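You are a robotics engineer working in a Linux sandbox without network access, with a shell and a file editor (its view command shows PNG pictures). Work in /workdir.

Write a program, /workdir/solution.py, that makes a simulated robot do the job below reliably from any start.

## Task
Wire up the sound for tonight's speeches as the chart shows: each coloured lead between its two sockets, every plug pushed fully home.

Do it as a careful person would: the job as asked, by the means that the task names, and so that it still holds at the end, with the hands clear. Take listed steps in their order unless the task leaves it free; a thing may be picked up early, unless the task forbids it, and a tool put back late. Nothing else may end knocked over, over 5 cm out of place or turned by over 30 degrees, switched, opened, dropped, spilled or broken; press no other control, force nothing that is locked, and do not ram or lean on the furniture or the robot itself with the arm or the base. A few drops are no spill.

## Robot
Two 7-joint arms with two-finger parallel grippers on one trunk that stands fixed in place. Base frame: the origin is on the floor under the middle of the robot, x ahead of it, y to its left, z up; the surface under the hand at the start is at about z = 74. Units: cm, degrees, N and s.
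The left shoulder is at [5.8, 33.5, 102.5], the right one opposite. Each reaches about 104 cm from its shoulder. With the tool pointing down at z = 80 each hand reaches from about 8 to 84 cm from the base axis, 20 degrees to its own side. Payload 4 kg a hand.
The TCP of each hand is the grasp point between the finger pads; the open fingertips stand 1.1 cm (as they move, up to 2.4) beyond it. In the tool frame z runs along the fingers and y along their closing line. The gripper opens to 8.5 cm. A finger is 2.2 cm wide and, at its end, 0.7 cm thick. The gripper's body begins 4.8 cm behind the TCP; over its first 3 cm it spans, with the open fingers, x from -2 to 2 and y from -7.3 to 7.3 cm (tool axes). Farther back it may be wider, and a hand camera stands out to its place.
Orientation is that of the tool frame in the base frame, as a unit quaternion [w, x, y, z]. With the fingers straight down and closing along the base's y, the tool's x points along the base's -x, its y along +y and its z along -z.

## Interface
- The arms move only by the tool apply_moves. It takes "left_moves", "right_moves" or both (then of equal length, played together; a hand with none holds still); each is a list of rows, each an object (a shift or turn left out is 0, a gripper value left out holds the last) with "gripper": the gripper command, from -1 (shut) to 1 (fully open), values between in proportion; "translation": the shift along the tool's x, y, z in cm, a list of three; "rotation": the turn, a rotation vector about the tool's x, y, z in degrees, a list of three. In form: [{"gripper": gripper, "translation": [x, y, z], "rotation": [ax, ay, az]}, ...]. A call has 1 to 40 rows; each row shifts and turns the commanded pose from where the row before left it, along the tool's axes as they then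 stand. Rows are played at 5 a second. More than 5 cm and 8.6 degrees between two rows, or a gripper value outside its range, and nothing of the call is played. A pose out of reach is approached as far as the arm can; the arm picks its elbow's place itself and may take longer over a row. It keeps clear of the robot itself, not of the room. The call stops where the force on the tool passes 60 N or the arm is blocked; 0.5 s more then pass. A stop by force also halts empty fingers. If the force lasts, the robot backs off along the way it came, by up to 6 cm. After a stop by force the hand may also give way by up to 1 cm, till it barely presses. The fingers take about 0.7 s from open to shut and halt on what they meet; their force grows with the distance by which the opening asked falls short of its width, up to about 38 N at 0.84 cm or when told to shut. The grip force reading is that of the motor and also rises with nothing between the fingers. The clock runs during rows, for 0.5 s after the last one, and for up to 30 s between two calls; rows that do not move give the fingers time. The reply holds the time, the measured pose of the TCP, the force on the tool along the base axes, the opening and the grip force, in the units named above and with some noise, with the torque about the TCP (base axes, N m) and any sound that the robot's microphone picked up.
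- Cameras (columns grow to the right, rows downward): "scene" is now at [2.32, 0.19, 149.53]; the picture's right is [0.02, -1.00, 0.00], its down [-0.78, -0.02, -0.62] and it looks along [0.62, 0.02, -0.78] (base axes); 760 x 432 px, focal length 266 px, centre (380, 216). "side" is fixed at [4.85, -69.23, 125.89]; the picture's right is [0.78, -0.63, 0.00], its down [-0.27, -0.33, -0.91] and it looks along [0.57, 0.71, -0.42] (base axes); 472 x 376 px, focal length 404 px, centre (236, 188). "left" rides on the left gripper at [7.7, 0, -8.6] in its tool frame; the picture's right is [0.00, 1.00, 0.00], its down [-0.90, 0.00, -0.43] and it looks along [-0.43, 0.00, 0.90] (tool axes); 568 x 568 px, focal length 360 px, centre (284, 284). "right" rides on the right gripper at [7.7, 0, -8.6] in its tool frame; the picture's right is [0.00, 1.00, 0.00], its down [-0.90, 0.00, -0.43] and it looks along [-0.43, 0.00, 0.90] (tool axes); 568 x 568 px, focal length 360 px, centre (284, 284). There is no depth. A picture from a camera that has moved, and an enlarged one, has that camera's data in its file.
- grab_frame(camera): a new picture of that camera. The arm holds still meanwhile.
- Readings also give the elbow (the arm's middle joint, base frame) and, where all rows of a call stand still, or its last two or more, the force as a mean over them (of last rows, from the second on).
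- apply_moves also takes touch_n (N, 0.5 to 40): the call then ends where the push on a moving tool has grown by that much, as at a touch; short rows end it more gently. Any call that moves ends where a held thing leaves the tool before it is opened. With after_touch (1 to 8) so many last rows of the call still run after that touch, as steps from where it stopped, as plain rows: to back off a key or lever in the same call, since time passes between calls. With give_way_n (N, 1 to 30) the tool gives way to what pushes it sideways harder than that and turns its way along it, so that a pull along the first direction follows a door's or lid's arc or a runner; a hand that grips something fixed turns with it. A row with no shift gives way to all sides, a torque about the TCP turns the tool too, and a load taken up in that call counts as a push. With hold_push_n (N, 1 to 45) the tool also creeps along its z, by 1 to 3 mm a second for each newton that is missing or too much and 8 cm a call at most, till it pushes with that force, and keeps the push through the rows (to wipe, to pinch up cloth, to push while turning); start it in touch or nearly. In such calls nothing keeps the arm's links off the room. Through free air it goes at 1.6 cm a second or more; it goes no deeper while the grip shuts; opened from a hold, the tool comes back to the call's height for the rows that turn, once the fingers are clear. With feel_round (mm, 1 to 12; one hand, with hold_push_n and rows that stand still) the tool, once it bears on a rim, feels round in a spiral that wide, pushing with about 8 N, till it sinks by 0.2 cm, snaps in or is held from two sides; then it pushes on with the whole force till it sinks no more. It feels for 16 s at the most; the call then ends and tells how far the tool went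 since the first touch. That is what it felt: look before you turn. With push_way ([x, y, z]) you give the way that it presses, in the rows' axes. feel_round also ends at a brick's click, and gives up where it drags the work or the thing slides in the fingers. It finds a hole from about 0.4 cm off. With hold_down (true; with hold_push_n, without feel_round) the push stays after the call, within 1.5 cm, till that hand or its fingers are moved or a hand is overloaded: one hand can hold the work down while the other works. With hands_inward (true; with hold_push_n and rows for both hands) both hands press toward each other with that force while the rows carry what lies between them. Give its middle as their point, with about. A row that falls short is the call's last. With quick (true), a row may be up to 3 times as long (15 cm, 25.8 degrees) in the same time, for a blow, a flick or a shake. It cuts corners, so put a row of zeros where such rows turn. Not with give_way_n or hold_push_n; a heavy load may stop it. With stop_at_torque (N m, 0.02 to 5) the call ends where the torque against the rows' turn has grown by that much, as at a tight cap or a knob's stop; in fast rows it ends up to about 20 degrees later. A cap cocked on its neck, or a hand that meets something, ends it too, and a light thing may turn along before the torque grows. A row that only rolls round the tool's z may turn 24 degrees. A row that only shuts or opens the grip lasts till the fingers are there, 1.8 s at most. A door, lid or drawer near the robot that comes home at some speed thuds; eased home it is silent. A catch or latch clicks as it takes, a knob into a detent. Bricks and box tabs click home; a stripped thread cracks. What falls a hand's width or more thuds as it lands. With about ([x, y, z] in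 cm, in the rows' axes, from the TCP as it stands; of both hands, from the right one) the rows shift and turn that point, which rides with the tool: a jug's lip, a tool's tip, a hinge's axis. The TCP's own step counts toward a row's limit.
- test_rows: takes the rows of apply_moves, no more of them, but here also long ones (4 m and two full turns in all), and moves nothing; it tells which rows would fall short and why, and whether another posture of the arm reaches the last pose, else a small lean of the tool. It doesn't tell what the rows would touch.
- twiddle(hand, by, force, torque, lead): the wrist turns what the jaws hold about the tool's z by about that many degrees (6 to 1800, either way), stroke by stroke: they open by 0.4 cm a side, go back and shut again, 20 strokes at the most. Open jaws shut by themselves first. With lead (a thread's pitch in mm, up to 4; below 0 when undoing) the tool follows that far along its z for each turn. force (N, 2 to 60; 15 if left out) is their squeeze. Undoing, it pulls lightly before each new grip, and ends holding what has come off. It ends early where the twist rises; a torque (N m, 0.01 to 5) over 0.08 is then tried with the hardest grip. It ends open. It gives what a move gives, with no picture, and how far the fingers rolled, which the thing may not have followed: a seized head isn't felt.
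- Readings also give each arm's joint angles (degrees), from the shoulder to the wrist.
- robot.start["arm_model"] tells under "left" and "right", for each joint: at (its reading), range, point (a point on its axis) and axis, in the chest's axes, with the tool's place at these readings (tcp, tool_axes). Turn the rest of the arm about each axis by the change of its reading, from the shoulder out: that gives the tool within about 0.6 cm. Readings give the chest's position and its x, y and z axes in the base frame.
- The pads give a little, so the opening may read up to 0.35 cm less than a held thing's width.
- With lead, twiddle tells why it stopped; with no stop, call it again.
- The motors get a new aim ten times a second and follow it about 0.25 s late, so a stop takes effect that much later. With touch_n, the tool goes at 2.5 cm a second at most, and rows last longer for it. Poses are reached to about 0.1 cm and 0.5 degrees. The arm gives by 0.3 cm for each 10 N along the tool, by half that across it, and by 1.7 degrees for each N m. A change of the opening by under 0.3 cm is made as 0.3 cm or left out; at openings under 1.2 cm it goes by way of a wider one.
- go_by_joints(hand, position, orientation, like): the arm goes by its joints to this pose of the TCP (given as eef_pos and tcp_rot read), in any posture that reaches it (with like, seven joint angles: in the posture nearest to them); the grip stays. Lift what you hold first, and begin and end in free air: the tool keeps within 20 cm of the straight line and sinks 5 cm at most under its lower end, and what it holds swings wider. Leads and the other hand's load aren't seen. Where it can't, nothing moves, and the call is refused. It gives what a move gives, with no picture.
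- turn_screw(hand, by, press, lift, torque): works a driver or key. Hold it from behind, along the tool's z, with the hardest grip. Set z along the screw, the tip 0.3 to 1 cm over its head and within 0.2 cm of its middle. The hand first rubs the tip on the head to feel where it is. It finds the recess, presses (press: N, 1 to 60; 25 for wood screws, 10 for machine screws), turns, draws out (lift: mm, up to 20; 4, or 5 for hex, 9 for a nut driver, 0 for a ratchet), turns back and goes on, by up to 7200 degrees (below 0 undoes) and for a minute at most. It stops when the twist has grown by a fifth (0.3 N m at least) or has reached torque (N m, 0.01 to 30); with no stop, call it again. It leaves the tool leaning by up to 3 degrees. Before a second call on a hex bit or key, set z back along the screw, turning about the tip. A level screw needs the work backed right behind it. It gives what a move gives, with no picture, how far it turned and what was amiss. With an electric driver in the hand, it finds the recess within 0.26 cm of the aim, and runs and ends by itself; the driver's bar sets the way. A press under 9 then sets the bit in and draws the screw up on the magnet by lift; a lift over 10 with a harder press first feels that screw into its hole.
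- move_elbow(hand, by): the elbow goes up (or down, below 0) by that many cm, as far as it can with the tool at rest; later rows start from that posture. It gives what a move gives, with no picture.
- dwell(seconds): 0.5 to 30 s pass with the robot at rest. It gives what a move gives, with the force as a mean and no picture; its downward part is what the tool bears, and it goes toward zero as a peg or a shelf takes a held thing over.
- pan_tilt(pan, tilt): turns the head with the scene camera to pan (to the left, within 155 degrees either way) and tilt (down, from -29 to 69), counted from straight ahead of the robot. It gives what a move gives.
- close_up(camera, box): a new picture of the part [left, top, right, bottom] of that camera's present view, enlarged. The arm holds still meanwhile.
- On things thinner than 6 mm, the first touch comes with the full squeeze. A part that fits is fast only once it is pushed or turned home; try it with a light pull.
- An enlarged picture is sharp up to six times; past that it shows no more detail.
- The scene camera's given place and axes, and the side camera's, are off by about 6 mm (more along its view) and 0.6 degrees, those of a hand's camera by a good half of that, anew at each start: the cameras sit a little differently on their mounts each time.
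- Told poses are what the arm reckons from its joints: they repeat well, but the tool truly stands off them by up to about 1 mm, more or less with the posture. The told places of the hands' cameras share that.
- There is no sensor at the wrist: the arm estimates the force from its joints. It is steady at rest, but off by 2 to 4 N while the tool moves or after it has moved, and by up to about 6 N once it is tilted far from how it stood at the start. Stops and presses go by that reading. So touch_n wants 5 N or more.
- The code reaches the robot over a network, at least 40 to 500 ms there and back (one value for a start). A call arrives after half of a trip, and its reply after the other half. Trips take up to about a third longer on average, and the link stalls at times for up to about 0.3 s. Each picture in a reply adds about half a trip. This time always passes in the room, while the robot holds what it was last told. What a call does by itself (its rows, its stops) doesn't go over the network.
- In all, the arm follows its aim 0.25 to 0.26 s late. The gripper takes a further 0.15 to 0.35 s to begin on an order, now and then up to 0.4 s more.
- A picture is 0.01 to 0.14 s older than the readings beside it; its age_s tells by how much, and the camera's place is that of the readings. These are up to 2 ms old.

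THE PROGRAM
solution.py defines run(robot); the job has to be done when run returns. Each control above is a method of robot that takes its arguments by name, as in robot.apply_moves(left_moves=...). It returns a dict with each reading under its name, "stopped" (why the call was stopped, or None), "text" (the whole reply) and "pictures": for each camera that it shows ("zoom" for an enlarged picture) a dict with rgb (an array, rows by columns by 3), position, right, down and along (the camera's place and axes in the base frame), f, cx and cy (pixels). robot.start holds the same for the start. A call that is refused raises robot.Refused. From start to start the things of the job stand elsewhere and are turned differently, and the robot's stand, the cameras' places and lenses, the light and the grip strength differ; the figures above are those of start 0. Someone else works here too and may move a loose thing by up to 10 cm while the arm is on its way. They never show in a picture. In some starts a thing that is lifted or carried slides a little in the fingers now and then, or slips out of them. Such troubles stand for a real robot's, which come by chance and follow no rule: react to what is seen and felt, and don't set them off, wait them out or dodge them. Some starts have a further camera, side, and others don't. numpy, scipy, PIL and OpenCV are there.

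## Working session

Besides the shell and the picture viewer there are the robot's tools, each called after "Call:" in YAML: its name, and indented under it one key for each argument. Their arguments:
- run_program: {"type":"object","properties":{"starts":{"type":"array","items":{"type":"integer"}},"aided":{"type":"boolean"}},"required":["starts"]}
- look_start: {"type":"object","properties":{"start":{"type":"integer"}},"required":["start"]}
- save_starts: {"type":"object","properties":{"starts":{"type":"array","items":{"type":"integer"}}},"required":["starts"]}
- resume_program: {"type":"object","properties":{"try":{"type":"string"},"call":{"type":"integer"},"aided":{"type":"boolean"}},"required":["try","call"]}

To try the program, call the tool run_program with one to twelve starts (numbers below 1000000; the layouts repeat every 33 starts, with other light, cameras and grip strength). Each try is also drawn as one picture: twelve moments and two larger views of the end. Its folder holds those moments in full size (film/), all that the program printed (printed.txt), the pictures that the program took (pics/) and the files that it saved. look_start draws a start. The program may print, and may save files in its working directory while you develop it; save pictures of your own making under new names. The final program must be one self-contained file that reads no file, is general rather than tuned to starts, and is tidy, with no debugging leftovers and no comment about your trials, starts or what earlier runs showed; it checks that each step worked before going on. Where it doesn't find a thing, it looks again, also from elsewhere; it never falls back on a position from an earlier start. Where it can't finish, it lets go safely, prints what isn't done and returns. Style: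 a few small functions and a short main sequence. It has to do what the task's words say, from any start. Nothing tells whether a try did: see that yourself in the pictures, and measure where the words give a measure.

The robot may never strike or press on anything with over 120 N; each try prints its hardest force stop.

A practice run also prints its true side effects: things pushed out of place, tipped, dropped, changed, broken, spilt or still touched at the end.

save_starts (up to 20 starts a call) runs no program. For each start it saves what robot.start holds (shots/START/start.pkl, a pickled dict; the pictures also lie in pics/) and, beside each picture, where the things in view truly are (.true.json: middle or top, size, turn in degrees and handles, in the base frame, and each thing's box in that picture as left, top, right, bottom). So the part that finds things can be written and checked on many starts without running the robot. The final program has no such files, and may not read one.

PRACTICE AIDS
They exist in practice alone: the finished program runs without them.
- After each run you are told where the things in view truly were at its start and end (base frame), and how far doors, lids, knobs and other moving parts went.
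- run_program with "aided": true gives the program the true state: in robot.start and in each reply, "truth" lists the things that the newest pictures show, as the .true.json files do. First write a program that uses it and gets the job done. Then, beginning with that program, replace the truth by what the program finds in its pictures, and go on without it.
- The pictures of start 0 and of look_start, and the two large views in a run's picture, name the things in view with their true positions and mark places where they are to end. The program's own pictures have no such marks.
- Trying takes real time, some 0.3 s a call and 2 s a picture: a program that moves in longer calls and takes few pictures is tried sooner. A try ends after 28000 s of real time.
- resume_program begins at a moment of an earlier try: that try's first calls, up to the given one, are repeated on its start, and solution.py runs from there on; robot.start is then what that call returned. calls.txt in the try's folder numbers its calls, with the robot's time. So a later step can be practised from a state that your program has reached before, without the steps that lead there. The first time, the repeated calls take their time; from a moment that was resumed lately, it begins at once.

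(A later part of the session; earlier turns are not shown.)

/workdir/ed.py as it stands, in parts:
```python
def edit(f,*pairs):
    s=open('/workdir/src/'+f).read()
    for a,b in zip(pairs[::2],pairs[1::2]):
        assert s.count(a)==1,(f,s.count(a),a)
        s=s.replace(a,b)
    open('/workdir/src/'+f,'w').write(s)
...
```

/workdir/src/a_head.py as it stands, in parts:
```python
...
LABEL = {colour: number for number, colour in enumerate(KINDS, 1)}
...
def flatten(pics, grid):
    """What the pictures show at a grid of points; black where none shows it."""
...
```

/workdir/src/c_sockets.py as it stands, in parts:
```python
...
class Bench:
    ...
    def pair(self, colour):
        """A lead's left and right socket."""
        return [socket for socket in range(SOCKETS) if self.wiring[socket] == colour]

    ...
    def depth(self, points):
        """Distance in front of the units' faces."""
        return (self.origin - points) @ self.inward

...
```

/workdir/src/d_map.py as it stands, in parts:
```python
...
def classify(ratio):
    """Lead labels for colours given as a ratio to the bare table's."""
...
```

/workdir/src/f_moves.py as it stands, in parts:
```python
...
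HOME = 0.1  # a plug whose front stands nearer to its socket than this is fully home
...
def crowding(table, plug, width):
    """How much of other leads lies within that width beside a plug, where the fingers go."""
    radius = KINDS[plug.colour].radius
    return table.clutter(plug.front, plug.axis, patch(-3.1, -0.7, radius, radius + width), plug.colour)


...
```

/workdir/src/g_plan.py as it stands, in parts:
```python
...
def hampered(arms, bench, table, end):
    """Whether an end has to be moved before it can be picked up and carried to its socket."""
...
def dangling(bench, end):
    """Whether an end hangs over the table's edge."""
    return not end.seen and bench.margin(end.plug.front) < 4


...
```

```bash
cd /workdir && cat src/e_hand.py src/f_moves.py
```

```text
# ---------------------------------------------------------------- plugs in the fingers and in the sockets

Arc = namedtuple("Arc", "ahead radius first last count")  # part of a circle round an axis, to both sides of its top


def plug_rims(colour):
    """The rims of a plug that show from behind and above."""
    radius, pin, pin_radius, _ = KINDS[colour]
    return [Arc(-BODY - SLEEVE - 0.02, 0.27, 0, 100, 5), Arc(0.03 - BODY, radius - 0.01, 80, 135, 10),
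            Arc(-0.05, radius, 0, 65, 10), Arc(pin - 0.1, pin_radius - 0.035, 0, 70, 5 if pin > 2 else 2)]


def rim_match(pic, arcs, origins, axes, blur):
    """For each pose (origin; axes ahead, aside and up), how well the arcs lie on edges in the picture (1 at most)."""
    ahead, radius, angle = np.array([(arc.ahead, arc.radius, side * angle) for arc in arcs for side in (-1, 1)
                                     for angle in np.radians(np.linspace(arc.first, arc.last, arc.count))]).T
    pixels, onward = (project(pic, origins[:, None] + np.c_[ahead, radius * np.sin(a), radius * np.cos(a)]
                              @ axes.swapaxes(-1, -2)) for a in (angle, angle + 0.01))
    edges = edge_field(np.sqrt(pic["rgb"] + 4.0), blur, 0.06 / blur ** 0.5)
    column, row = np.clip(pixels.astype(int), 0, np.array(edges.shape[::-1]) - 1).T
    return -(edges[row, column].T * np.exp(-2j * np.angle((onward - pixels) @ [1, 1j]))).real.mean(1)


def fit_held_plug(pic, plug):
    """Shift and tip a plug between the fingers till it fits the picture; both are in the tool's frame."""
    middle, frame = plug.front - plug.axis * BODY / 2, np.c_[plug.axis, Y, np.cross(plug.axis, Y)]
    ray = unit((middle - pic["position"]) * [1, 0, 1])
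    best = np.zeros(4)
    for blur, steps, counts in ((3.5, (0.04, 0.2, 0.05, 1.5), (30, 5, 2, 14)),
                                (1.5, (0.01, 0.05, 0.015, 0.3), (5, 6, 4, 7))):
        tries = best + (np.indices(2 * np.array(counts) + 1).reshape(4, -1).T - counts) * steps
        axes = Rotation.from_rotvec(np.outer(tries[:, 3], Y), degrees=True).as_matrix() @ frame
        shifts = tries[:, :3] @ [np.cross(ray, Y), ray, Y]
        fronts = middle + shifts + axes[..., 0] * BODY / 2
        match = rim_match(pic, plug_rims(plug.colour), fronts, axes, blur)
        surprise = np.linalg.norm(np.c_[shifts @ frame, tries[:, 3]] / [0.4, 0.3, 0.06, 1], axis=1)
        choice = (match - 0.08 * np.log1p(surprise)).argmax()
        best = tries[choice]
    note("held", shifts[choice] @ frame, best[3], match[choice])  #DEV
    if match[choice] < 0.4:
        raise Setback(f"the {plug.colour} plug does not sit well in the fingers")
    return Plug(plug.colour, fronts[choice], axes[choice, :, 0])


def inspect(arm, plug):
    """Measure how the plug sits in the fingers now."""
    position, rotation = arm.pose()
    area = sheet(plug.front, plug.axis, [-BODY - 2, KINDS[plug.colour].pin + 2], Y, [-1, 1])
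    pic = arm.camera.close_up(arm.camera.picture(), position + area @ rotation.T)
    pic.update({axis: pic[axis] @ rotation for axis in ("right", "down", "along")},
               position=(pic["position"] - position) @ rotation)
    keep("held", pic=pic, plug=tuple(plug), pose=arm.pose(), sockets=arm.sockets)  #DEV
    return fit_held_plug(pic, plug)


def occupied(pics, bench, table, socket):
    """Whether the head camera shows a plug of the right colour sticking out of a socket."""
    plug = sheet(bench.sockets[socket], -bench.inward, np.arange(2, 4.3, 0.1), bench.along, [-0.05, 0.05])
    return np.mean(classify(flatten(pics, plug) / table.grey) == LABEL[bench.wiring[socket]]) > 0.7


def measure_gap(pic, bench, mouth, colour):
    """Find a socket's ring in a picture, and from there how far the front of its plug stands off."""
    kind, axes = KINDS[colour], np.c_[bench.inward, bench.along, Z]
    steps = np.arange(-0.35, 0.35, 0.01)
    mouths = sheet(mouth, Z, steps, bench.along, steps).reshape(-1, 3)
    note("ring", mouths[rim_match(pic, [Arc(0, RING_RADIUS, 2, 110, 20)], mouths, axes, 2).argmax()] - mouth, rim_match(pic, [Arc(0, RING_RADIUS, 2, 110, 20)], mouths, axes, 2).max())  #DEV
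    mouth = mouths[rim_match(pic, [Arc(0, RING_RADIUS, 2, 110, 20)], mouths, axes, 2).argmax()]
    fronts = sheet(mouth, -bench.inward, np.arange(-0.2, 0.8 * kind.pin, 0.01), bench.along, steps / 3).reshape(-1, 3)
    match = rim_match(pic, [Arc(-0.05, kind.radius, 2, 80, 20)], fronts, axes, 2)
    note("gap", (mouth - fronts[match.argmax()]) @ bench.inward, match.max(), truth(colour))  #DEV
    if match.max() < 0.5:
        raise Setback(f"the {colour} plug did not stay in its socket")
    return (mouth - fronts[match.argmax()]) @ bench.inward


def seat_gap(arm, bench, socket):
    """Measure with the hand camera how far the plug in a socket stands from fully home."""
    mouth, colour = arm.sockets[socket], bench.wiring[socket]
    arm.go(mouth - bench.inward * 5 + Z * 7, attitude(bench.yaw, 15), gap=3.2)
    area = sheet(mouth, -bench.inward, [-2, KINDS[colour].pin + 5], bench.along, [-1, 1])
    pic = arm.camera.close_up(arm.camera.picture(), area)
    keep("seat", pic=pic, mouth=mouth, colour=colour, yaw=bench.yaw)  #DEV
    return measure_gap(pic, bench, mouth, colour)


# ---------------------------------------------------------------- handling

CARRY_HEIGHT = 6.0
SNAG = 12  # a pull that ends a move with a lead in hand
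HOME = 0.1  # a plug whose front stands nearer to its socket than this is fully home


def standing(point, rotation, gap):
    """Where the TCP is when the fingertips stand on the table around a point."""
    lowest = (hand_outline(gap) @ rotation[2]).min()
    return np.r_[(point - rotation[:, 2] * FINGERTIP)[:2], TABLE + 0.1 - lowest]


def can_stand(arm, bench, point, rotation, gap):
    position = standing(point, rotation, gap)
    return (bench.margin(point) > 1 and arm.reaches(position, rotation)
            and not bench.blocks(position + hand_outline(gap) @ rotation.T))


def set_down(arm, point, rotation, gap, leeway):
    """Lower the fingertips till they touch the table, or something less than leeway above it; tell their height."""
    position = standing(point, rotation, gap)
    arm.go(position + Z * 6, rotation, gap=gap)
    arm.go(position + Z * 1.8, step=1, touch_n=8)
    arm.settle(position + Z * 1.8, rotation, Z * FINGERTIP, 0.12)
    arm.shift(Z * -2.1, step=0.25, touch_n=6)
    height = arm.pose()[0][2] - position[2]
    note("down", height)  #DEV
    arm.shift(Z * 0.08)
    if height > leeway:
        raise Setback("something lies under the fingers")
    return height


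def look_closer(arm, bench, point, way, height):
    """Map the table around a point with the hand camera, for things of that height."""
    point = np.r_[point[:2], TABLE + height]
    above = point + way * 2 + Z * 11
    arm.go(above - bench.inward * max(0.0, 8.5 - bench.depth(above)), attitude(yaw_of(way)), gap=6)
    steps = np.arange(-9, 9, CELL)
    grid = sheet(point, -X, steps, -Y, steps)
    return Map(bench, flatten([arm.camera.picture()], grid), grid)


def grasp(plug, socket):
    """Where and how the fingers take a plug; they slant more where the tall speaker would be in the hand's way."""
    return plug.front - plug.axis * 1.75, attitude(yaw_of(plug.axis), 15 if socket == Bench.SPEAKER else 8)


def crowding(table, plug, width):
    """How much of other leads lies within that width beside a plug, where the fingers go."""
    radius = KINDS[plug.colour].radius
    return table.clutter(plug.front, plug.axis, patch(-3.1, -0.7, radius, radius + width), plug.colour)


def close_on(arm, plug):
    """Shut the fingers on a plug's body; tell where it is in the tool's frame."""
    if abs(arm.grip(0) - 2 * KINDS[plug.colour].radius) > 0.15:
        raise Setback(f"the fingers did not close on the {plug.colour} plug alone")
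    position, rotation = arm.pose()
    return Plug(plug.colour, (plug.front - position) @ rotation * [1, 0, 1], unit(plug.axis @ rotation * [1, 0, 1]))


def pick(arm, bench, plug, socket):
    """Take hold of a plug on the table; tell where it is in the tool's frame and whether the hold is deep."""
    radius, pin, _, _ = KINDS[plug.colour]
    table = look_closer(arm, bench, plug.front, plug.axis, radius)
    near = [seen for seen in table.plugs[plug.colour]
            if np.linalg.norm(seen.front - plug.front) < 2.5 and seen.axis @ plug.axis > 0.8]
    if not near or not can_stand(arm, bench, *grasp(near[0], socket), 1.6):
        raise Setback(f"the {plug.colour} plug is not where it was seen")
    plug = near[0]._replace(front=near[0].front - near[0].axis * radius / 3)  # seen from behind, its top juts out
    note("pick", plug.front + plug.axis * (pin - 4) / 2, yaw_of(plug.axis), crowding(table, plug, 0.3), crowding(table, plug, 1.3), truth(plug.colour))  #DEV
    height = set_down(arm, *grasp(plug, socket), 2 * radius + (0.6 if crowding(table, plug, 1.3) else 1.2), radius)
    if height < 0.25 and crowding(table, plug, 0.3) > 0.15:  # close above a cord that lies against the plug
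        arm.shift(Z * (0.3 - height))
        height = 0.3
    held = close_on(arm, plug)
    if table.clutter(plug.front, plug.axis, patch(0.3, pin, 0, 0.1), plug.colour, metal=False) > 0.1:
        arm.go(arm.aim[0] + Z * 0.5 - plug.axis * (pin + 1), touch_n=SNAG)  # draw the pin from under a cord
    return held, height < radius - 0.37


def pin_tip(plug):
    return plug.front + plug.axis * KINDS[plug.colour].pin


def level_pose(plug, tip, yaw):
    """The pose that holds a plug level, its pin's tip at that point."""
    rotation = attitude(yaw, np.degrees(np.arcsin(plug.axis[2])))
    return tip - rotation @ pin_tip(plug), rotation


def carry(arm, bench, plug, socket, draw):
    """Bring a plug before its socket; go past it first if that is needed to draw the other end along by draw."""
    tip = arm.sockets[socket] - bench.inward * 7 + Z * (CARRY_HEIGHT - SOCKET_HEIGHT)
    (goal, rotation), outward = level_pose(plug, tip, bench.yaw), bench.outward(socket)
    arm.go(np.r_[arm.aim[0][:2], goal[2]], touch_n=SNAG)
    arm.go(arm.aim[0] - bench.inward * max(0.0, 9 - bench.depth(arm.aim[0])), touch_n=SNAG)
    outside = (arm.aim[0] - goal) @ outward
    beyond = [goal - bench.inward * 2 + outward * way for way in np.arange(max(outside, 1), outside + draw - 6)]
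    beyond = [place for place in beyond if bench.margin(place) > 2 and arm.reaches(place, rotation)]
    note("carry", outside, draw, len(beyond))  #DEV
    if beyond:
        arm.move(beyond[-1], rotation, touch_n=SNAG)
    elif outside > 10:  # an early turn makes the cord bow away from the units
        arm.go(goal + outward * outside / 2, rotation, touch_n=SNAG)
    if arm.read("finger_gap") < 1:
        raise Setback(f"the {plug.colour} plug slipped out of the fingers")
    arm.go(goal, rotation, touch_n=SNAG)


def press(arm, bench, point, at_rest, force):
    """Push on by small steps, giving way to side loads, till the plug has snapped and goes no deeper."""
    position, rotation = arm.pose()
    line = before = position + rotation @ point
    for _ in range(30):
        position, turned = arm.pose()
        at, load = position + turned @ point, arm.read("wrist_force") - at_rest
        push = -load @ bench.inward
        if push > force or arm.heard("snap") and push > 8 and (at - before) @ bench.inward < 0.06:
            break
        sideways = 0.4 * (line - at) + 0.025 * load
        step = sideways + bench.inward * (0.2 - sideways @ bench.inward)
        righted = (Rotation.from_matrix(rotation @ turned.T) ** 0.8).as_matrix() @ arm.aim[1]
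        before = at
        if arm.move(arm.aim[0] + (arm.aim[1] - righted) @ point + step, righted, step=0.5):
            break
    arm.move(*arm.pose(), step=0.5)


def insert(arm, bench, plug, socket):
    """Guide the pin into its socket, feeling for the hole if need be, and let go once the plug holds by itself."""
    mouth, pin, waiting = arm.sockets[socket], KINDS[plug.colour].pin, arm.aim

    def entered():
        return (arm.place(pin_tip(plug)) - mouth) @ bench.inward / pin

    arm.sounds.clear()
    for spiral in (3, 5, 7):
        plug = inspect(arm, plug)
        position, rotation = level_pose(plug, mouth - bench.inward * 0.7, bench.yaw)
        stroke = bench.inward * (1 + 0.65 * pin)
        if bench.blocks(position + stroke + hand_outline(1.4) @ rotation.T, room=-0.3):
            raise Setback(f"the {plug.colour} plug has shifted too far in the fingers")
        arm.go(position - bench.inward * 1.5, rotation, touch_n=SNAG)
        arm.go(position, step=0.5)
        arm.settle(position, rotation, pin_tip(plug), 0.08)
        at_rest = arm.read("wrist_force")
        note("aligned", arm.place(plug.front + plug.axis * (pin - 4) / 2), mouth, truth(plug.colour))  #DEV
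        arm.shift(stroke, step=0.15, touch_n=9)
        note("pushed", arm.place(pin_tip(plug)) - mouth, entered())  #DEV
        if entered() < 0.4:
            arm.play([{}] * 3, feel_round=spiral, hold_push_n=10, push_way=(bench.inward @ rotation).tolist(),
                     about=pin_tip(plug).tolist())
            arm.aim = arm.pose()
            note("felt", arm.place(pin_tip(plug)) - mouth, truth(plug.colour))  #DEV
        if entered() > 0.22:
            press(arm, bench, plug.front, at_rest, 22 if pin < 2 else 12)
            return arm.release()
        arm.shift(bench.inward * -2.5, step=0.5)
        arm.go(*waiting, touch_n=SNAG)
    raise Setback(f"the {plug.colour} pin did not find its socket")


def press_by_sleeve(arm, bench, socket, gap, force):
    """Push on the shoulder of a plug that stands gap from home; this grip cannot slide or cock it."""
    rotation, corner = attitude(bench.yaw, 30), np.array([-1.1, 0, FINGERTIP - 0.3])
    position = arm.sockets[socket] - bench.inward * (gap + BODY + 0.3) - rotation @ corner
    arm.go(position + Z * 2, rotation, step=2)
    arm.go(position, step=1, touch_n=SNAG)
    arm.settle(position, rotation, corner, 0.1)
    at_rest = arm.read("wrist_force")
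    note("sleeve")  #DEV
    arm.sounds.clear()
    if arm.grip(0) > 0.5:
        press(arm, bench, corner, at_rest, force)
    arm.release()


def unplug(arm, bench, socket, gap):
    """Pull out a plug that has jammed gap from home."""
    plug = Plug(bench.wiring[socket], arm.sockets[socket] - bench.inward * gap, bench.inward)
    point, rotation = grasp(plug, socket)
    arm.go(point - rotation[:, 2] * 1.3 - bench.inward * 0.3, rotation, step=1, touch_n=SNAG)
    close_on(arm, plug)
    arm.shift(bench.inward * -5, step=0.3, touch_n=40)


def make_fast(arm, bench, socket):
    """See to it that the plug in a socket is fully home."""
    for force in (32, 40, None):
        gap = seat_gap(arm, bench, socket)
        if gap < HOME:
            return
        if force:
            press_by_sleeve(arm, bench, socket, gap, force)
    if gap > 3 * HOME:
        unplug(arm, bench, socket, gap)
    raise Setback(f"the {bench.wiring[socket]} plug does not go fully home")


def withdraw(arm, bench):
    """Lay down whatever the hand holds, let go and leave the table."""
    if arm.gap == 0:
        if arm.read("finger_gap") > 0.1 and arm.pose()[0][2] > TABLE + 3.6:
            if np.linalg.norm(arm.read("wrist_force")[:2]) > 5:
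                arm.give_way()
            arm.shift(-bench.inward * max(0.0, 9 - bench.depth(arm.aim[0])), touch_n=8)
            arm.shift(Z * (TABLE + FINGERTIP - arm.aim[0][2]), step=0.4, touch_n=6)
        arm.release()
    if not arm.parked:
        arm.park()
```

```bash
cd /workdir && cat src/g_plan.py src/z_dev.py; cat b.sh s.sh l.sh ed.py
```

```text
# ---------------------------------------------------------------- loose ends

End = namedtuple("End", "plug seen socket")  # a loose end of a lead, whether its plug shows, and where it goes


def far_end(table, colour, start):
    """A stand-in for the plug at the visible end of a cord that is farthest from start."""
    cord = table.cord(colour, start)
    last = np.argsort(cord.distance)[-4:]
    return Plug(colour, cord.points[last[-1]], unit(-cord.way[last].sum(0)))


def loose_ends(table, bench, colour):
    """The ends of a lead that are not plugged in; the left one goes to the left socket."""
    empty = [socket for socket in bench.pair(colour) if socket not in bench.filled]
    anchors = [bench.sockets[socket] for socket in bench.pair(colour) if socket in bench.filled]
    ends = [(plug, True) for plug in table.plugs[colour] if plug.axis @ bench.inward < 0.7
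            or all(np.linalg.norm(plug.front - anchor) > 5 for anchor in anchors)][:len(empty)]
    while len(ends) < len(empty):
        known = [plug.front for plug, _ in ends] + anchors + [bench.origin]
        ends.append((far_end(table, colour, known[0]), False))
    ends.sort(key=lambda end: -end[0].front @ bench.along)
    return [End(*end, socket) for end, socket in zip(ends, empty)]


def overhang(bench, table, end, leeway):
    """How far an end has to be drawn in to clear the wired leads that it meets more than leeway outside its socket."""
    cord = table.cord(end.plug.colour, end.plug.front)
    outside = (cord.points - bench.sockets[end.socket]) @ bench.outward(end.socket) > leeway
    met = np.zeros_like(outside)
    for socket in bench.filled - set(bench.pair(end.plug.colour)):
        met |= cdist(cord.points, table.cord(bench.wiring[socket], bench.sockets[socket]).points).min(1) < 0.7
    return max(cord.distance[outside & met] + KINDS[end.plug.colour].pin + 2, default=0)


def servers(arms, bench, socket):
    """The arms that can plug into a socket, the nearer one first."""
    mouth = bench.sockets[socket]
    return [arm for arm in nearest_first(arms, mouth)
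            if socket in arm.sockets and arm.reaches(mouth + Z * 2, attitude(bench.yaw, 8))]


def nearest_first(arms, point):
    return sorted(arms, key=lambda arm: np.linalg.norm(arm.shoulder - point))


def picker(arms, bench, plug, socket):
    """An arm that can take the plug to its socket, if there is one."""
    return next((arm for arm in servers(arms, bench, socket) if can_stand(arm, bench, *grasp(plug, socket), 2.6)), None)


def hampered(arms, bench, table, end):
    """Whether an end has to be moved before it can be picked up and carried to its socket."""
    (colour, front, axis), radius = end.plug, KINDS[end.plug.colour].radius
    covered = table.clutter(front, axis, patch(0.2 - BODY, -0.4, 0, 0.1), colour) > 0.1
    hemmed_in = table.tall[table.cells(front, axis, patch(-3, -0.8, radius + 0.3, radius + 1))].astype(bool).mean() > 0.08
    return (not end.seen or covered or hemmed_in or bench.mishaps_at(front) > 0
            or picker(arms, bench, end.plug, end.socket) is None or overhang(bench, table, end, 9) > 0)


def dangling(bench, end):
    """Whether an end hangs over the table's edge."""
    return not end.seen and bench.margin(end.plug.front) < 4


# ---------------------------------------------------------------- freeing plugs that cannot be picked up

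def trailing(plug, hold, length, shift):
    """Where a plug ends up when its cord is held length behind it and shifted; a long stretch swings and trails."""
    offset = plug.front - hold
    swung = offset - shift * np.clip((length - 8.5) / 4, 0, 1)
    return plug._replace(front=hold + shift + swung * min(1, length / np.linalg.norm(swung)),
                         axis=heading(yaw_of(plug.axis) + yaw_of(swung) - yaw_of(offset)))


def relocate(arm, arms, bench, table, end):
    """Move the lead in the hand so that its end comes to lie clear, where it can be picked up."""
    plug, cord = end.plug, table.cord(end.plug.colour, end.plug.front)
    hold = np.r_[arm.place(Z * FINGERTIP)[:2], plug.front[2]]
    nearest = np.linalg.norm(cord.points - hold, axis=1).argmin()
    way, length = cord.way[nearest], max(cord.distance[nearest], np.linalg.norm(plug.front - hold))
    other = cord.points[cord.distance.argmax()] - bench.inward * 3
    tether = cord.distance.max() - length - 10
    draw = overhang(bench, table, end, 4)

    def cost(shift):
        moved, goal = trailing(plug, hold, length, shift), hold + shift
        shortfalls = (10 - bench.depth(moved.front), (14 if dangling(bench, end) else 5) - bench.margin(moved.front),
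                      9 - bench.depth(goal), 4 - bench.margin(goal), draw and draw - (plug.front - moved.front) @ plug.axis)
        return (100 * table.clutter(moved.front, moved.axis, patch(-4.5, 2.5, 0, 2.5, 0.3), plug.colour, metal=False)
                + 20 * (picker(arms, bench, moved, end.socket) is None) + 100 * (not arm.reaches(goal, arm.aim[1]))
                + 3 * np.maximum(shortfalls, 0).sum() + 0.4 * np.linalg.norm(shift)
                + 0.2 * np.linalg.norm(moved.front - bench.sockets[end.socket])
                + (10 if bench.tethered(plug.colour) else 0.1) * max(0, np.linalg.norm(other - goal) - tether))

    shift = min((heading(yaw) * far for yaw in range(0, 360, 15) for far in (4, 6, 8, 11, 14, 18, 23)), key=cost)
    note("relocate", arm.name, hold, length, shift, cost(shift), trailing(plug, hold, length, shift).front)  #DEV
    if dangling(bench, end):
        arm.go(arm.aim[0] + Z * 5, touch_n=SNAG)
    lifted = arm.aim[0] + Z * 2.5
    arm.go(lifted + way * min(0.0, shift @ way) / 2, touch_n=SNAG)
    arm.go(lifted + shift - bench.inward * max(0.0, 8 - bench.depth(lifted + shift)), touch_n=SNAG)


def pinch_place(arms, bench, table, cord, colour):
    """(drawback, arm, point, way) for the best place to pinch a cord: near its end and clear of other leads."""
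    last = cord.distance.max() - (18 if bench.tethered(colour) else 5)
    places = [(distance + 300 * table.clutter(point, way, patch(-1.4, 1.4, 0, 1.7), colour)
               + 10 * bench.mishaps_at(point) + 10 * max(0, distance - last), point, way)
              for point, way, distance in zip(*cord) if distance > 5]
    for drawback, point, way in sorted(places, key=lambda place: place[0]):
        for arm, facing in product(nearest_first(arms, point), sorted((way, -way), key=lambda v: -v @ bench.inward)):
            if can_stand(arm, bench, point, attitude(yaw_of(facing)), 2):
                return drawback, arm, point, facing
    return np.inf, None, None, None


def pinch(arm, bench, colour, point, way):
    """Take a cord between the fingertips."""
    cord = look_closer(arm, bench, point + way * 2, way, 0.25).cord(colour, point + way * 6)
    i = np.linalg.norm(cord.points - point, axis=1).argmin()
    if np.linalg.norm(cord.points[i] - point) > 1.5 or cord.way[i] @ way < 0.8:
        raise Setback(f"the {colour} cord is not where it was seen")
    set_down(arm, cord.points[i], attitude(yaw_of(cord.way[i])), 1.6, 0.3)
    if arm.grip(0) < 0.12:
        raise Setback(f"the fingers missed the {colour} cord")


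def rake(arms, bench, table, cord):
    """Hook the fingers behind a lead that lies close to the units and pull it out; tell whether there was room."""
    for point in sorted(cord.points[bench.depth(cord.points) < 7],
                        key=lambda point: np.linalg.norm(point - cord.points[abs(cord.distance - 4).argmin()])):
        for yaw, tilt, lean, behind in ((0, 8, 0, 1.8), (0, 25, 0, 1.8), (90, 0, -38, 1.4), (-90, 0, 38, 1.4)):
            spot, rotation = point + bench.inward * behind, attitude(bench.yaw + yaw, tilt, lean)
            if bench.mishaps_at(spot) or table.clutter(spot, bench.inward, patch(0.6 - behind, 0.8, 0, 0.9), None):
                continue
            for arm in nearest_first(arms, point):
                if can_stand(arm, bench, spot, rotation, 0.1):
                    note("rake", arm.name, point, yaw, tilt, lean)  #DEV
                    bench.mishaps.append(spot)  # if the lead is still here afterwards, another spot is to be tried
                    arm.go(standing(spot, rotation, 0.1) + Z * 8 - bench.inward * 8, rotation, gap=0.1)
                    set_down(arm, spot, rotation, 0.1, 0.6)
                    arm.shift(bench.inward * (bench.depth(point) - 8.5), touch_n=SNAG)
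                    return True
    return False


def free(arms, bench, table, end):
    """Bring an end into the open by its cord."""
    colour = end.plug.colour
    cord = table.cord(colour, end.plug.front)
    drawback, arm, point, way = pinch_place(arms, bench, table, cord, colour)
    note("free", drawback, point)  #DEV
    if drawback > 9 and bench.depth(end.plug.front) < 8 and rake(arms, bench, table, cord):
        return
    if arm is None:
        raise Setback(f"the {colour} lead lies where the fingers cannot get at it")
    with bench.trying(point):
        pinch(arm, bench, colour, point, way)
        relocate(arm, arms, bench, table, end)


# ---------------------------------------------------------------- the job

def survey(head, bench):
    """Map the table and note which sockets have their plugs."""
    image, grid, pics = bench.top_view(head)
    table = Map(bench, image, grid)
    bench.filled = {socket for socket in range(SOCKETS) if occupied(pics, bench, table, socket)}
    note("SURVEY", sorted(bench.filled)); shot("top", image)  #DEV
    keep("survey", pics=pics)  #DEV
    return table


def choose(arms, bench, table, tries):
    """The loose ends of the lead to see to next, the one to start with first.

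    Plugs that lie under the sockets or hang off the table are freed before any lead is wired.
    Then the leads with the shortest spans go first, so that none has to wind round another.
    """
    def detour(end):
        return ((end.plug.front - bench.sockets[end.socket]) @ bench.outward(end.socket) - 200 * dangling(bench, end)
                + 2 * overhang(bench, table, end, 4) + 10 * hampered(arms, bench, table, end) + 2 * tries[end.socket])

    def rank(ends):
        first, spent = ends[0], tries[ends[0].socket]
        urgent = dangling(bench, first) or bench.depth(first.plug.front) < 8
        return (np.ptp(bench.sockets[bench.pair(first.plug.colour)] @ bench.along) - 30 * (len(ends) == 1)
                + 20 * crowding(table, first.plug, 1.3) + 10 * max(0, spent - 5)
                + hampered(arms, bench, table, first) * (15 - 70 * urgent + 15 * max(0, spent - 2)))

    leads = [sorted(loose_ends(table, bench, colour), key=detour) for colour in KINDS]
    return min(filter(None, leads), key=rank)


def see_to(arms, bench, table, ends, attempt):
    """Plug in the first of a lead's loose ends, or make it ready for that; every fourth attempt takes it as it lies."""
    end, careful = ends[0], attempt % 4
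    arm = picker(arms, bench, end.plug, end.socket) if end.seen else None
    note("TASK", end.socket, end.plug.colour, end.plug.front, yaw_of(end.plug.axis), end.seen, arm and arm.name, hampered(arms, bench, table, end), overhang(bench, table, end, 9))  #DEV
    if arm is None or careful and hampered(arms, bench, table, end):
        return free(arms, bench, table, end)
    with bench.trying(end.plug.front):
        plug, deep = pick(arm, bench, end.plug, end.socket)
    if careful and not deep:
        return relocate(arm, arms, bench, table, end)
    draw = sum(max(overhang(bench, table, other, 3), 12 * (bench.depth(other.plug.front) < 7)) for other in ends[1:])
    carry(arm, bench, plug, end.socket, draw)
    insert(arm, bench, plug, end.socket)
    return make_fast(arm, bench, end.socket)


def check_all(arms, bench):
    """Go over all the plugs once more."""
    for arm in arms:
        for socket in range(SOCKETS):
            if arm in servers(arms, bench, socket)[:1]:
                make_fast(arm, bench, socket)
        withdraw(arm, bench)


def wire_up(robot, head, arms, bench):
    """Survey the table and take one step at a time till all the plugs are home."""
    tries = Counter()
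    while max(tries.values(), default=0) < 12:
        try:
            tries["look"] += 1
            for arm in arms:
                withdraw(arm, bench)
            table = survey(head, bench)
            if len(bench.filled) == SOCKETS:
                tries["check"] += 3
                return check_all(arms, bench)
            ends = choose(arms, bench, table, tries)
            tries["look"] = 0
            tries[ends[0].socket] += 1
            see_to(arms, bench, table, ends, tries[ends[0].socket])
        except (Setback, robot.Refused) as setback:
            print(f"Setback: {setback}.")
            note("SETBACK", setback)  #DEV
    for arm in arms:
        with suppress(Setback):
            withdraw(arm, bench)
    unwired = sorted({colour for socket, colour in enumerate(bench.wiring) if socket not in bench.filled})
    raise Setback(f"these leads are not wired: {', '.join(unwired)}" if unwired else "not every plug is fully home")


def run(robot):
    head, arms = Camera(robot, "scene"), [Arm(robot, name) for name in SIDE]
    try:
        for arm in arms:
            arm.park()
        bench = get_bearings(robot, head, arms)
        keep("bearings", head=head.error, arms=[(a.camera.error, a.sockets, a.shoulder) for a in arms], bench=dict(vars(bench)))  #DEV
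        wire_up(robot, head, arms, bench)
        print("All five leads are wired as the chart shows, every plug fully home.")
    except (Setback, robot.Refused) as setback:
        print(f"Not done: {setback}.")

import pickle as _pickle, time as _time
np.set_printoptions(precision=2, suppress=True, linewidth=200)
_out = open("out.txt", "w"); _log = []; _state = {"n": 0, "tag": "", "truth": None, "t0": _time.time()}
def note(*a):
    print(f"[{_state['n']}]", *[round(float(v), 2) if isinstance(v, (float, np.floating)) else v for v in a], file=_out, flush=True)
def keep(tag, **k): _log.append(dict(k, tag=tag, n=_state["n"], truth=_state["truth"]))
def truth(colour):
    return [(t["centre"], t["yaw"], t["tilt"]) for t in _state["truth"] or [] if t["name"] == colour + " plug"]
def shot(tag, im): cv2.imwrite(f"{_state['n']:04d}_{tag}.jpg", np.clip(im, 0, 255).astype(np.uint8)[:, :, ::-1])
class _Proxy:
    def __init__(s, robot): s._r = robot; s.start = robot.start; s.Refused = robot.Refused
    def __getattr__(s, name):
        def call(**k):
            r = getattr(s._r, name)(**k); _state["n"] += 1
            if r.get("truth"): _state["truth"] = r["truth"]
            if name == "apply_moves":
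                h = "left" if "left_moves" in k else "right"
                R = Rotation.from_quat(np.roll(r[h + "_tcp_rot"], -1)).as_matrix()
                extra = [l[:120] for l in r["text"].split("\n") if not l.startswith(("left", "right", "chest", "head ", "clock", "stopped in", "stops so far"))]
                print(f"   {_state['n']} t{r['clock']} {h[0]} {len(k[h + '_moves'])}r", *[f"{a}={v}" for a, v in k.items() if not isinstance(v, list)], r[h + "_eef_pos"],
                      f"y{yaw_of(-R[:, 0]):.1f} t{np.degrees(np.arcsin(-R[2, 0])):.1f} F", r[h + "_wrist_force"], "g", r[h + "_finger_gap"], "J", *[round(v) for v in r[h + "_joint angles"]],
                      ("STOP " + r["stopped"][15:110]) if r["stopped"] else "", *extra, file=_out, flush=True)
            return r
        return call
_run = run
def run(robot):
    try: _run(_Proxy(robot))
    finally:
        note("END real", round(_time.time() - _state["t0"]))
        _pickle.dump(_log, open("log.pkl", "wb"))
cd /workdir; cat src/[a-g]_*.py src/z_dev.py > solution.py; python3 -m pyflakes solution.py 2>/dev/null || python3 -m py_compile solution.py
# s.sh run [width] [lines] : short story of a run
grep -E "^\[.*(TASK|SETBACK|rake|relocate|felt|down 0\.[2-9]|down [1-9])|pop|thud|passed|blocked|left the|leaves" /workdir/runs/$1/out.txt | sed 's/74.5 *\]/]/g; s/  */ /g' | cut -c1-${2:-150} | head -${3:-70}
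# l.sh run from to [width]
awk -v a=$2 -v b=$3 '{n=$1; gsub(/[\[\]]/,"",n); if (n+0>=a && n+0<=b) print}' /workdir/runs/$1/out.txt | sed 's/  */ /g; s/the force on the tool changed by as much as was asked.*/touch/; s/, / /g' | cut -c1-${4:-150}
def edit(f,*pairs):
    s=open('/workdir/src/'+f).read()
    for a,b in zip(pairs[::2],pairs[1::2]):
        assert s.count(a)==1,(f,s.count(a),a)
        s=s.replace(a,b)
    open('/workdir/src/'+f,'w').write(s)
def swap(f,start,end,new):
    s=open('/workdir/src/'+f).read(); a=s.index(start); b=s.index(end,a+1) if end else len(s)
    open('/workdir/src/'+f,'w').write(s[:a]+new+s[b:])
```

```bash
cd /workdir && python3 - <<'E'
from ed import *
edit('e_hand.py','''    return np.mean(classify(flatten(pics, plug) / table.grey) == LABEL[bench.wiring[socket]]) > 0.7
''','''    showing = np.mean(classify(flatten(pics, plug) / table.grey) == LABEL[bench.wiring[socket]])
    return showing > (0.25 if socket in bench.filled else 0.7)  # another cord may have come to lie over it
''')
edit('f_moves.py','''        if gap < HOME:
            return
''','''        if gap < HOME:
            return bench.filled.add(socket)
''')
edit('g_plan.py','''        urgent = dangling(bench, first) or bench.depth(first.plug.front) < 8
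        return (np.ptp(bench.sockets[bench.pair(first.plug.colour)] @ bench.along) - 30 * (len(ends) == 1)
                + 20 * crowding(table, first.plug, 1.3) + 10 * max(0, spent - 5)
                + hampered(arms, bench, table, first) * (15 - 70 * urgent + 15 * max(0, spent - 2)))
''','''        span = np.ptp(bench.sockets[bench.pair(first.plug.colour)] @ bench.along)
        delay = 20 * crowding(table, first.plug, 1.3) + 10 * max(0, spent - 5)
        if hampered(arms, bench, table, first):
            urgent = dangling(bench, first) or bench.depth(first.plug.front) < 7
            return span + delay + 15 * max(1, spent - 1) - 70 * urgent - 30 * (len(ends) == 1)
        return span + delay - 100 * (len(ends) == 1)
''')
E
sh b.sh; cat t11.py; ls runs
```

```text
# check plug detection in all logged surveys against the truth
from t10 import *
from multiprocessing import Pool
COL=np.array([[90,90,90],[255,255,255],[255,220,0],[255,0,0],[0,200,0],[0,120,255],[255,0,255],[0,0,0]],np.uint8)
def one(d):
    out=[];n=0
    L=pickle.load(open(d+'/log.pkl','rb')); bench,arms=setup(L)
    for e in L:
        if e['tag']!='survey' or not e['truth']: continue
        image,table=table_of(bench,e)
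        for s in range(10):
            c=bench.wiring[s]; T=[t for t in e['truth'] if t['name']==c+' plug' and np.linalg.norm(np.array(t['centre'])-bench.sockets[s])<3 and t['centre'][2]>76.3]
            if T and s not in bench.filled: print(d,e['n'],'not seen filled',s)
        for c in KINDS:
            try: ends=loose_ends(table,bench,c)
            except Setback as x: print(d,e['n'],x); continue
            T=[t for t in e['truth'] if t['name']==c+' plug']
            for end in ends:
                p=end.plug; m=p.front+p.axis*(KINDS[c].pin-4)/2; n+=1
                err=min([np.linalg.norm((t['centre']-m)[:2]) for t in T],default=99)
                if not end.seen or 1.0<err and (err<6 or len(T)==2):
                    r,k=table.cells(p.front-p.axis*1.5,X,np.zeros(1)); r,k=np.clip(r[0],70,image.shape[0]-70),np.clip(k[0],70,image.shape[1]-70)
                    im=np.vstack([np.clip(image,0,255).astype(np.uint8)[r-70:r+70,k-70:k+70],COL[table.labels][r-70:r+70,k-70:k+70]])
                    im=cv2.resize(im,None,fx=1.5,fy=1.5); cv2.putText(im,f"{d[14:]}/{e['n']} {c[0]} {end.seen} {err:.1f} {yaw_of(p.axis):.0f}",(2,222),0,.45,(0,255,255),1); out.append(im)
    return out,n
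with Pool(2) as P: R=P.map(one,sorted(glob.glob('runs/'+sys.argv[1])))
print(sum(r[1] for r in R),sum(len(r[0]) for r in R)); mont(sum([r[0] for r in R],[])[:27],9,'v/a.png')
003_start0
004_start0
005_start0
006_start0
007_start19
007_start20
007_start21
007_start24
007_start31
007_start4
007_start6
007_start9
008_start8
009_start8
010_start8
011_start8
012_start8
013_start8
014_start0
014_start20
014_start21
014_start6
015_start0
015_start19
015_start20
015_start21
015_start4
015_start9
016_start0
017_start0
017_start20
```

Call:
run_program:
  starts: [0,13,14,17,29,32]
  aided: true

```text
start 0: the program ran to its end; ended at 1164 s after 672 calls; force stops 0; side effects: none; picture: runs/018_start0/film.png
truly, at the start (base frame, cm): white lead middle [56.3, 14.9, 74.4]; white plug middle [51.0, 33.5, 74.6], turned -161.0 degrees; white plug middle [61.4, -3.6, 74.6], turned 16.0 degrees; yellow lead middle [56.3, -8.4, 74.5]; yellow plug middle [60.9, 11.2, 74.7], turned 166.0 degrees; yellow plug middle [57.4, -28.1, 74.7], turned 15.0 degrees; red lead middle [50.5, 2.2, 74.3]; red plug middle [50.7, 25.5, 74.7], turned 5.0 degrees; red plug middle [48.6, -21.0, 74.7], turned 176.0 degrees; green lead middle [54.2, 12.5, 74.2]; green plug middle [50.9, 42.5, 74.6], turned 12.0 degrees; green plug middle [61.8, -16.4, 74.6], turned -160.0 degrees; blue lead middle [45.7, -7.1, 74.3]; blue plug middle [46.4, 20.4, 74.6], turned 178.0 degrees; blue plug middle [44.8, -34.5, 74.6], turned -1.0 degrees
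truly, at the end (base frame, cm): white lead middle [52.8, 35.3, 75.8]; white plug middle [63.0, 40.5, 77.2], turned 91.0 degrees; white plug middle [63.0, 30.0, 77.2], turned 90.0 degrees; yellow lead middle [54.5, 20.5, 75.7]; yellow plug middle [64.0, 23.0, 77.2], turned 90.0 degrees; yellow plug middle [64.0, 12.5, 77.2], turned 90.0 degrees; red lead middle [51.8, -8.4, 75.5]; red plug middle [64.0, 0.5, 77.2], turned -90.0 degrees; red plug middle [64.0, -18.0, 77.2], turned -90.0 degrees; green lead middle [49.8, -12.4, 75.4]; green plug middle [63.2, 6.5, 77.2], turned -88.0 degrees; green plug middle [63.2, -29.8, 77.2], turned -89.0 degrees; blue lead middle [50.7, -20.5, 75.4]; blue plug middle [63.2, -5.5, 77.2], turned -88.0 degrees; blue plug middle [63.2, -36.2, 77.2], turned -117.0 degrees
Setback: the white plug is not where it was seen.
Setback: the white plug is not where it was seen.
All five leads are wired as the chart shows, every plug fully home.

start 13: the program ran to its end; ended at 811 s after 516 calls; force stops 0; side effects: none; picture: runs/018_start13/film.png
truly, at the start (base frame, cm): white lead middle [54.1, 24.1, 74.3]; white plug middle [56.4, 43.2, 74.6], turned 172.0 degrees; white plug middle [51.6, 5.0, 74.6], turned -6.0 degrees; yellow lead middle [45.4, -5.9, 74.3]; yellow plug middle [46.9, 14.4, 74.7], turned 176.0 degrees; yellow plug middle [44.1, -26.2, 74.7], turned -4.0 degrees; red lead middle [46.6, 16.8, 74.5]; red plug middle [47.1, 39.9, 74.7], turned 178.0 degrees; red plug middle [53.4, -4.4, 74.7], turned 37.0 degrees; green lead middle [38.8, -5.2, 74.2]; green plug middle [42.0, 25.1, 74.6], turned -5.0 degrees; green plug middle [35.9, -35.6, 74.6], turned 174.0 degrees; blue lead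 middle [34.2, 7.1, 74.3]; blue plug middle [32.7, 34.6, 74.6], turned -178.0 degrees; blue plug middle [35.4, -20.3, 74.6], turned 3.0 degrees
truly, at the end (base frame, cm): white lead middle [47.9, 34.6, 75.6]; white plug middle [58.0, 40.5, 77.2], turned 87.0 degrees; white plug middle [58.0, 30.0, 77.2], turned -91.0 degrees; yellow lead middle [48.2, 15.8, 75.5]; yellow plug middle [59.0, 23.0, 77.2], turned 89.0 degrees; yellow plug middle [59.0, 12.5, 77.2], turned -91.0 degrees; red lead middle [46.9, -8.1, 75.5]; red plug middle [59.0, 0.5, 77.2], turned 90.0 degrees; red plug middle [59.0, -18.0, 77.2], turned 90.0 degrees; green lead middle [44.7, -11.9, 75.3]; green plug middle [58.2, 6.5, 77.2], turned -95.0 degrees; green plug middle [58.2, -29.8, 77.2], turned -92.0 degrees; blue lead middle [45.7, -21.0, 75.3]; blue plug middle [58.2, -5.5, 77.2], turned -63.0 degrees; blue plug middle [58.2, -36.2, 77.2], turned 92.0 degrees
All five leads are wired as the chart shows, every plug fully home.

start 14: the program ran to its end; ended at 1286 s after 668 calls; force stops 0; side effects: none; picture: runs/018_start14/film.png
truly, at the start (base frame, cm): white lead middle [61.0, 22.2, 74.3]; white plug middle [60.0, 41.4, 74.6], turned -178.0 degrees; white plug middle [61.7, 2.9, 74.6], turned 3.0 degrees; yellow lead middle [57.6, -1.1, 74.3]; yellow plug middle [55.3, 19.1, 74.7], turned -173.0 degrees; yellow plug middle [60.5, -21.1, 74.7], turned 8.0 degrees; red lead middle [56.6, 16.8, 74.3]; red plug middle [53.2, 39.8, 74.7], turned -172.0 degrees; red plug middle [59.7, -6.3, 74.7], turned 9.0 degrees; green lead middle [43.3, -0.9, 74.2]; green plug middle [46.2, 29.4, 74.6], turned -5.0 degrees; green plug middle [40.6, -31.3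, 74.6], turned 174.0 degrees; blue lead middle [43.3, 20.4, 74.3]; blue plug middle [46.2, 47.8, 74.6], turned 173.0 degrees; blue plug middle [40.0, -6.9, 74.6], turned -6.0 degrees
truly, at the end (base frame, cm): white lead middle [48.4, 43.8, 75.0]; white plug middle [63.0, 45.5, 77.2], turned 89.0 degrees; white plug middle [50.1, 32.3, 74.6], turned 50.0 degrees; yellow lead middle [52.9, 22.2, 75.6]; yellow plug middle [64.0, 28.0, 77.2], turned 89.0 degrees; yellow plug middle [64.0, 17.5, 77.2], turned -92.0 degrees; red lead middle [51.9, -3.5, 75.4]; red plug middle [64.0, 5.5, 77.2], turned -88.0 degrees; red plug middle [64.0, -13.0, 77.2], turned -93.0 degrees; green lead middle [49.7, -7.1, 75.3]; green plug middle [63.2, 11.5, 77.2], turned -91.0 degrees; green plug middle [63.2, -24.8, 77.2], turned -93.0 degrees; blue lead middle [50.6, -15.9, 75.3]; blue plug middle [63.2, -0.5, 77.2], turned -87.0 degrees; blue plug middle [63.2, -31.2, 77.2], turned -97.0 degrees
Setback: the white plug is not where it was seen.
Setback: the white plug is not where it was seen.
Setback: the white plug is not where it was seen.
Setback: the white plug is not where it was seen.
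Setback: the white plug is not where it was seen.
Setback: the white plug is not where it was seen.
Not done: these leads are not wired: white.

start 17: the program ran to its end; ended at 1002 s after 561 calls; force stops 0; side effects: none; picture: runs/018_start17/film.png
truly, at the start (base frame, cm): white lead middle [66.6, 30.1, 74.3]; white plug middle [67.1, 49.4, 74.6], turned 178.0 degrees; white plug middle [65.9, 10.9, 74.6], turned -1.0 degrees; yellow lead middle [56.1, -8.7, 74.3]; yellow plug middle [56.8, 11.4, 74.7], turned -174.0 degrees; yellow plug middle [56.1, -28.9, 74.7], turned 7.0 degrees; red lead middle [60.2, 18.4, 74.3]; red plug middle [58.2, 41.6, 74.7], turned -176.0 degrees; red plug middle [62.0, -4.8, 74.7], turned 5.0 degrees; green lead middle [57.0, -6.5, 74.3]; green plug middle [50.3, 22.0, 74.6], turned -8.0 degrees; green plug middle [63.6, -35.6, 74.6], turned -169.0 degrees; blue lead middle [44.7, 3.4, 74.3]; blue plug middle [44.1, 30.8, 74.6], turned -180.0 degrees; blue plug middle [45.0, -24.1, 74.6], turned 1.0 degrees
truly, at the end (base frame, cm): white lead middle [57.8, 40.1, 75.9]; white plug middle [68.0, 45.5, 77.2], turned 90.0 degrees; white plug middle [68.0, 35.0, 77.2], turned 90.0 degrees; yellow lead middle [61.5, 17.6, 76.3]; yellow plug middle [69.0, 28.0, 77.2], turned 89.0 degrees; yellow plug middle [69.0, 17.5, 77.2], turned -91.0 degrees; red lead middle [56.8, -3.5, 75.5]; red plug middle [69.0, 5.5, 77.2], turned -89.0 degrees; red plug middle [69.0, -13.0, 77.2], turned 127.0 degrees; green lead middle [55.5, -8.9, 75.0]; green plug middle [68.2, 11.5, 77.2], turned -91.0 degrees; blue lead middle [55.7, -15.6, 75.4]; blue plug middle [68.2, -0.5, 77.2], turned 86.0 degrees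; blue plug middle [68.2, -31.2, 77.2], turned 92.0 degrees
All five leads are wired as the chart shows, every plug fully home.

start 29: the program ran to its end; ended at 1118 s after 699 calls; force stops 0; side effects: none; picture: runs/018_start29/film.png
truly, at the start (base frame, cm): white lead middle [58.0, 15.0, 74.5]; white plug middle [53.3, 33.4, 74.6], turned -177.0 degrees; white plug middle [61.1, -3.8, 74.6], turned 0.0 degrees; yellow lead middle [62.7, -8.9, 74.3]; yellow plug middle [65.2, 11.2, 74.7], turned 173.0 degrees; yellow plug middle [60.6, -29.1, 74.7], turned -6.0 degrees; red lead middle [59.0, 12.3, 74.5]; red plug middle [59.0, 35.6, 74.7], turned -175.0 degrees; red plug middle [56.2, -10.8, 74.7], turned -15.0 degrees; green lead middle [55.9, -2.3, 74.3]; green plug middle [67.3, 25.7, 74.6], turned 151.0 degrees; green plug middle [48.6, -31.8, 74.6], turned -13.0 degrees; blue lead middle [58.3, 14.3, 74.3]; blue plug middle [63.5, 40.9, 74.6], turned -11.0 degrees; blue plug middle [45.5, -9.0, 74.6], turned 138.0 degrees
truly, at the end (base frame, cm): white lead middle [58.1, 36.6, 75.7]; white plug middle [68.0, 40.5, 77.2], turned -89.0 degrees; white plug middle [68.0, 30.0, 77.2], turned -87.0 degrees; yellow lead middle [58.4, 16.6, 76.7]; yellow plug middle [69.0, 23.0, 77.2], turned 90.0 degrees; yellow plug middle [69.0, 12.5, 77.2], turned 90.0 degrees; red lead middle [56.9, -8.8, 75.4]; red plug middle [69.0, 0.5, 77.2], turned 88.0 degrees; red plug middle [69.0, -18.0, 77.2], turned 91.0 degrees; green lead middle [54.9, -11.5, 75.2]; green plug middle [68.2, 6.5, 77.2], turned 87.0 degrees; green plug middle [68.2, -29.8, 77.2], turned -91.0 degrees; blue lead middle [55.6, -21.1, 75.5]; blue plug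 middle [68.2, -5.5, 77.2], turned 90.0 degrees; blue plug middle [68.2, -36.2, 77.2], turned 90.0 degrees
Setback: something lies under the fingers.
Setback: the white plug is not where it was seen.
Setback: the left arm was held up.
Setback: the fingers did not close on the green plug alone.
All five leads are wired as the chart shows, every plug fully home.

start 32: the program ran to its end; ended at 1041 s after 586 calls; force stops 0; side effects: none; picture: runs/018_start32/film.png
truly, at the start (base frame, cm): white lead middle [60.1, 23.0, 74.3]; white plug middle [61.4, 42.2, 74.6], turned 175.0 degrees; white plug middle [58.5, 3.8, 74.6], turned -4.0 degrees; yellow lead middle [50.1, -5.8, 74.3]; yellow plug middle [52.2, 14.4, 74.7], turned 174.0 degrees; yellow plug middle [48.5, -26.1, 74.7], turned -5.0 degrees; red lead middle [50.2, 18.5, 74.3]; red plug middle [53.0, 41.7, 74.7], turned 172.0 degrees; red plug middle [47.2, -4.6, 74.7], turned -7.0 degrees; green lead middle [53.7, -13.5, 74.2]; green plug middle [55.9, 16.9, 74.6], turned -3.0 degrees; green plug middle [51.7, -43.9, 74.6], turned 176.0 degrees; blue lead middle [44.7, 11.6, 74.3]; blue plug middle [48.9, 38.8, 74.6], turned 170.0 degrees; blue plug middle [40.3, -15.5, 74.6], turned -8.0 degrees
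truly, at the end (base frame, cm): white lead middle [52.9, 34.5, 75.6]; white plug middle [63.0, 40.5, 77.2], turned 85.0 degrees; white plug middle [63.0, 30.0, 77.2], turned -85.0 degrees; yellow lead middle [53.1, 16.5, 75.6]; yellow plug middle [64.0, 23.0, 77.2], turned 89.0 degrees; yellow plug middle [64.0, 12.5, 77.2], turned -92.0 degrees; red lead middle [52.0, -9.3, 75.3]; red plug middle [64.0, 0.5, 77.2], turned -89.0 degrees; red plug middle [64.0, -18.0, 77.2], turned -91.0 degrees; green lead middle [53.0, -7.2, 75.7]; green plug middle [63.2, 6.5, 77.2], turned -90.0 degrees; green plug middle [63.2, -29.8, 77.2], turned -91.0 degrees; blue lead middle [50.7, -21.0, 75.3]; blue plug middle [63.2, -5.5, 77.2], turned -89.0 degrees; blue plug middle [63.2, -36.2, 77.2], turned -94.0 degrees
Setback: the fingers missed the yellow cord.
Setback: something lies under the fingers.
Setback: something lies under the fingers.
Setback: the white plug is not where it was seen.
Setback: the white plug is not where it was seen.
Setback: the white plug is not where it was seen.
All five leads are wired as the chart shows, every plug fully home.
```

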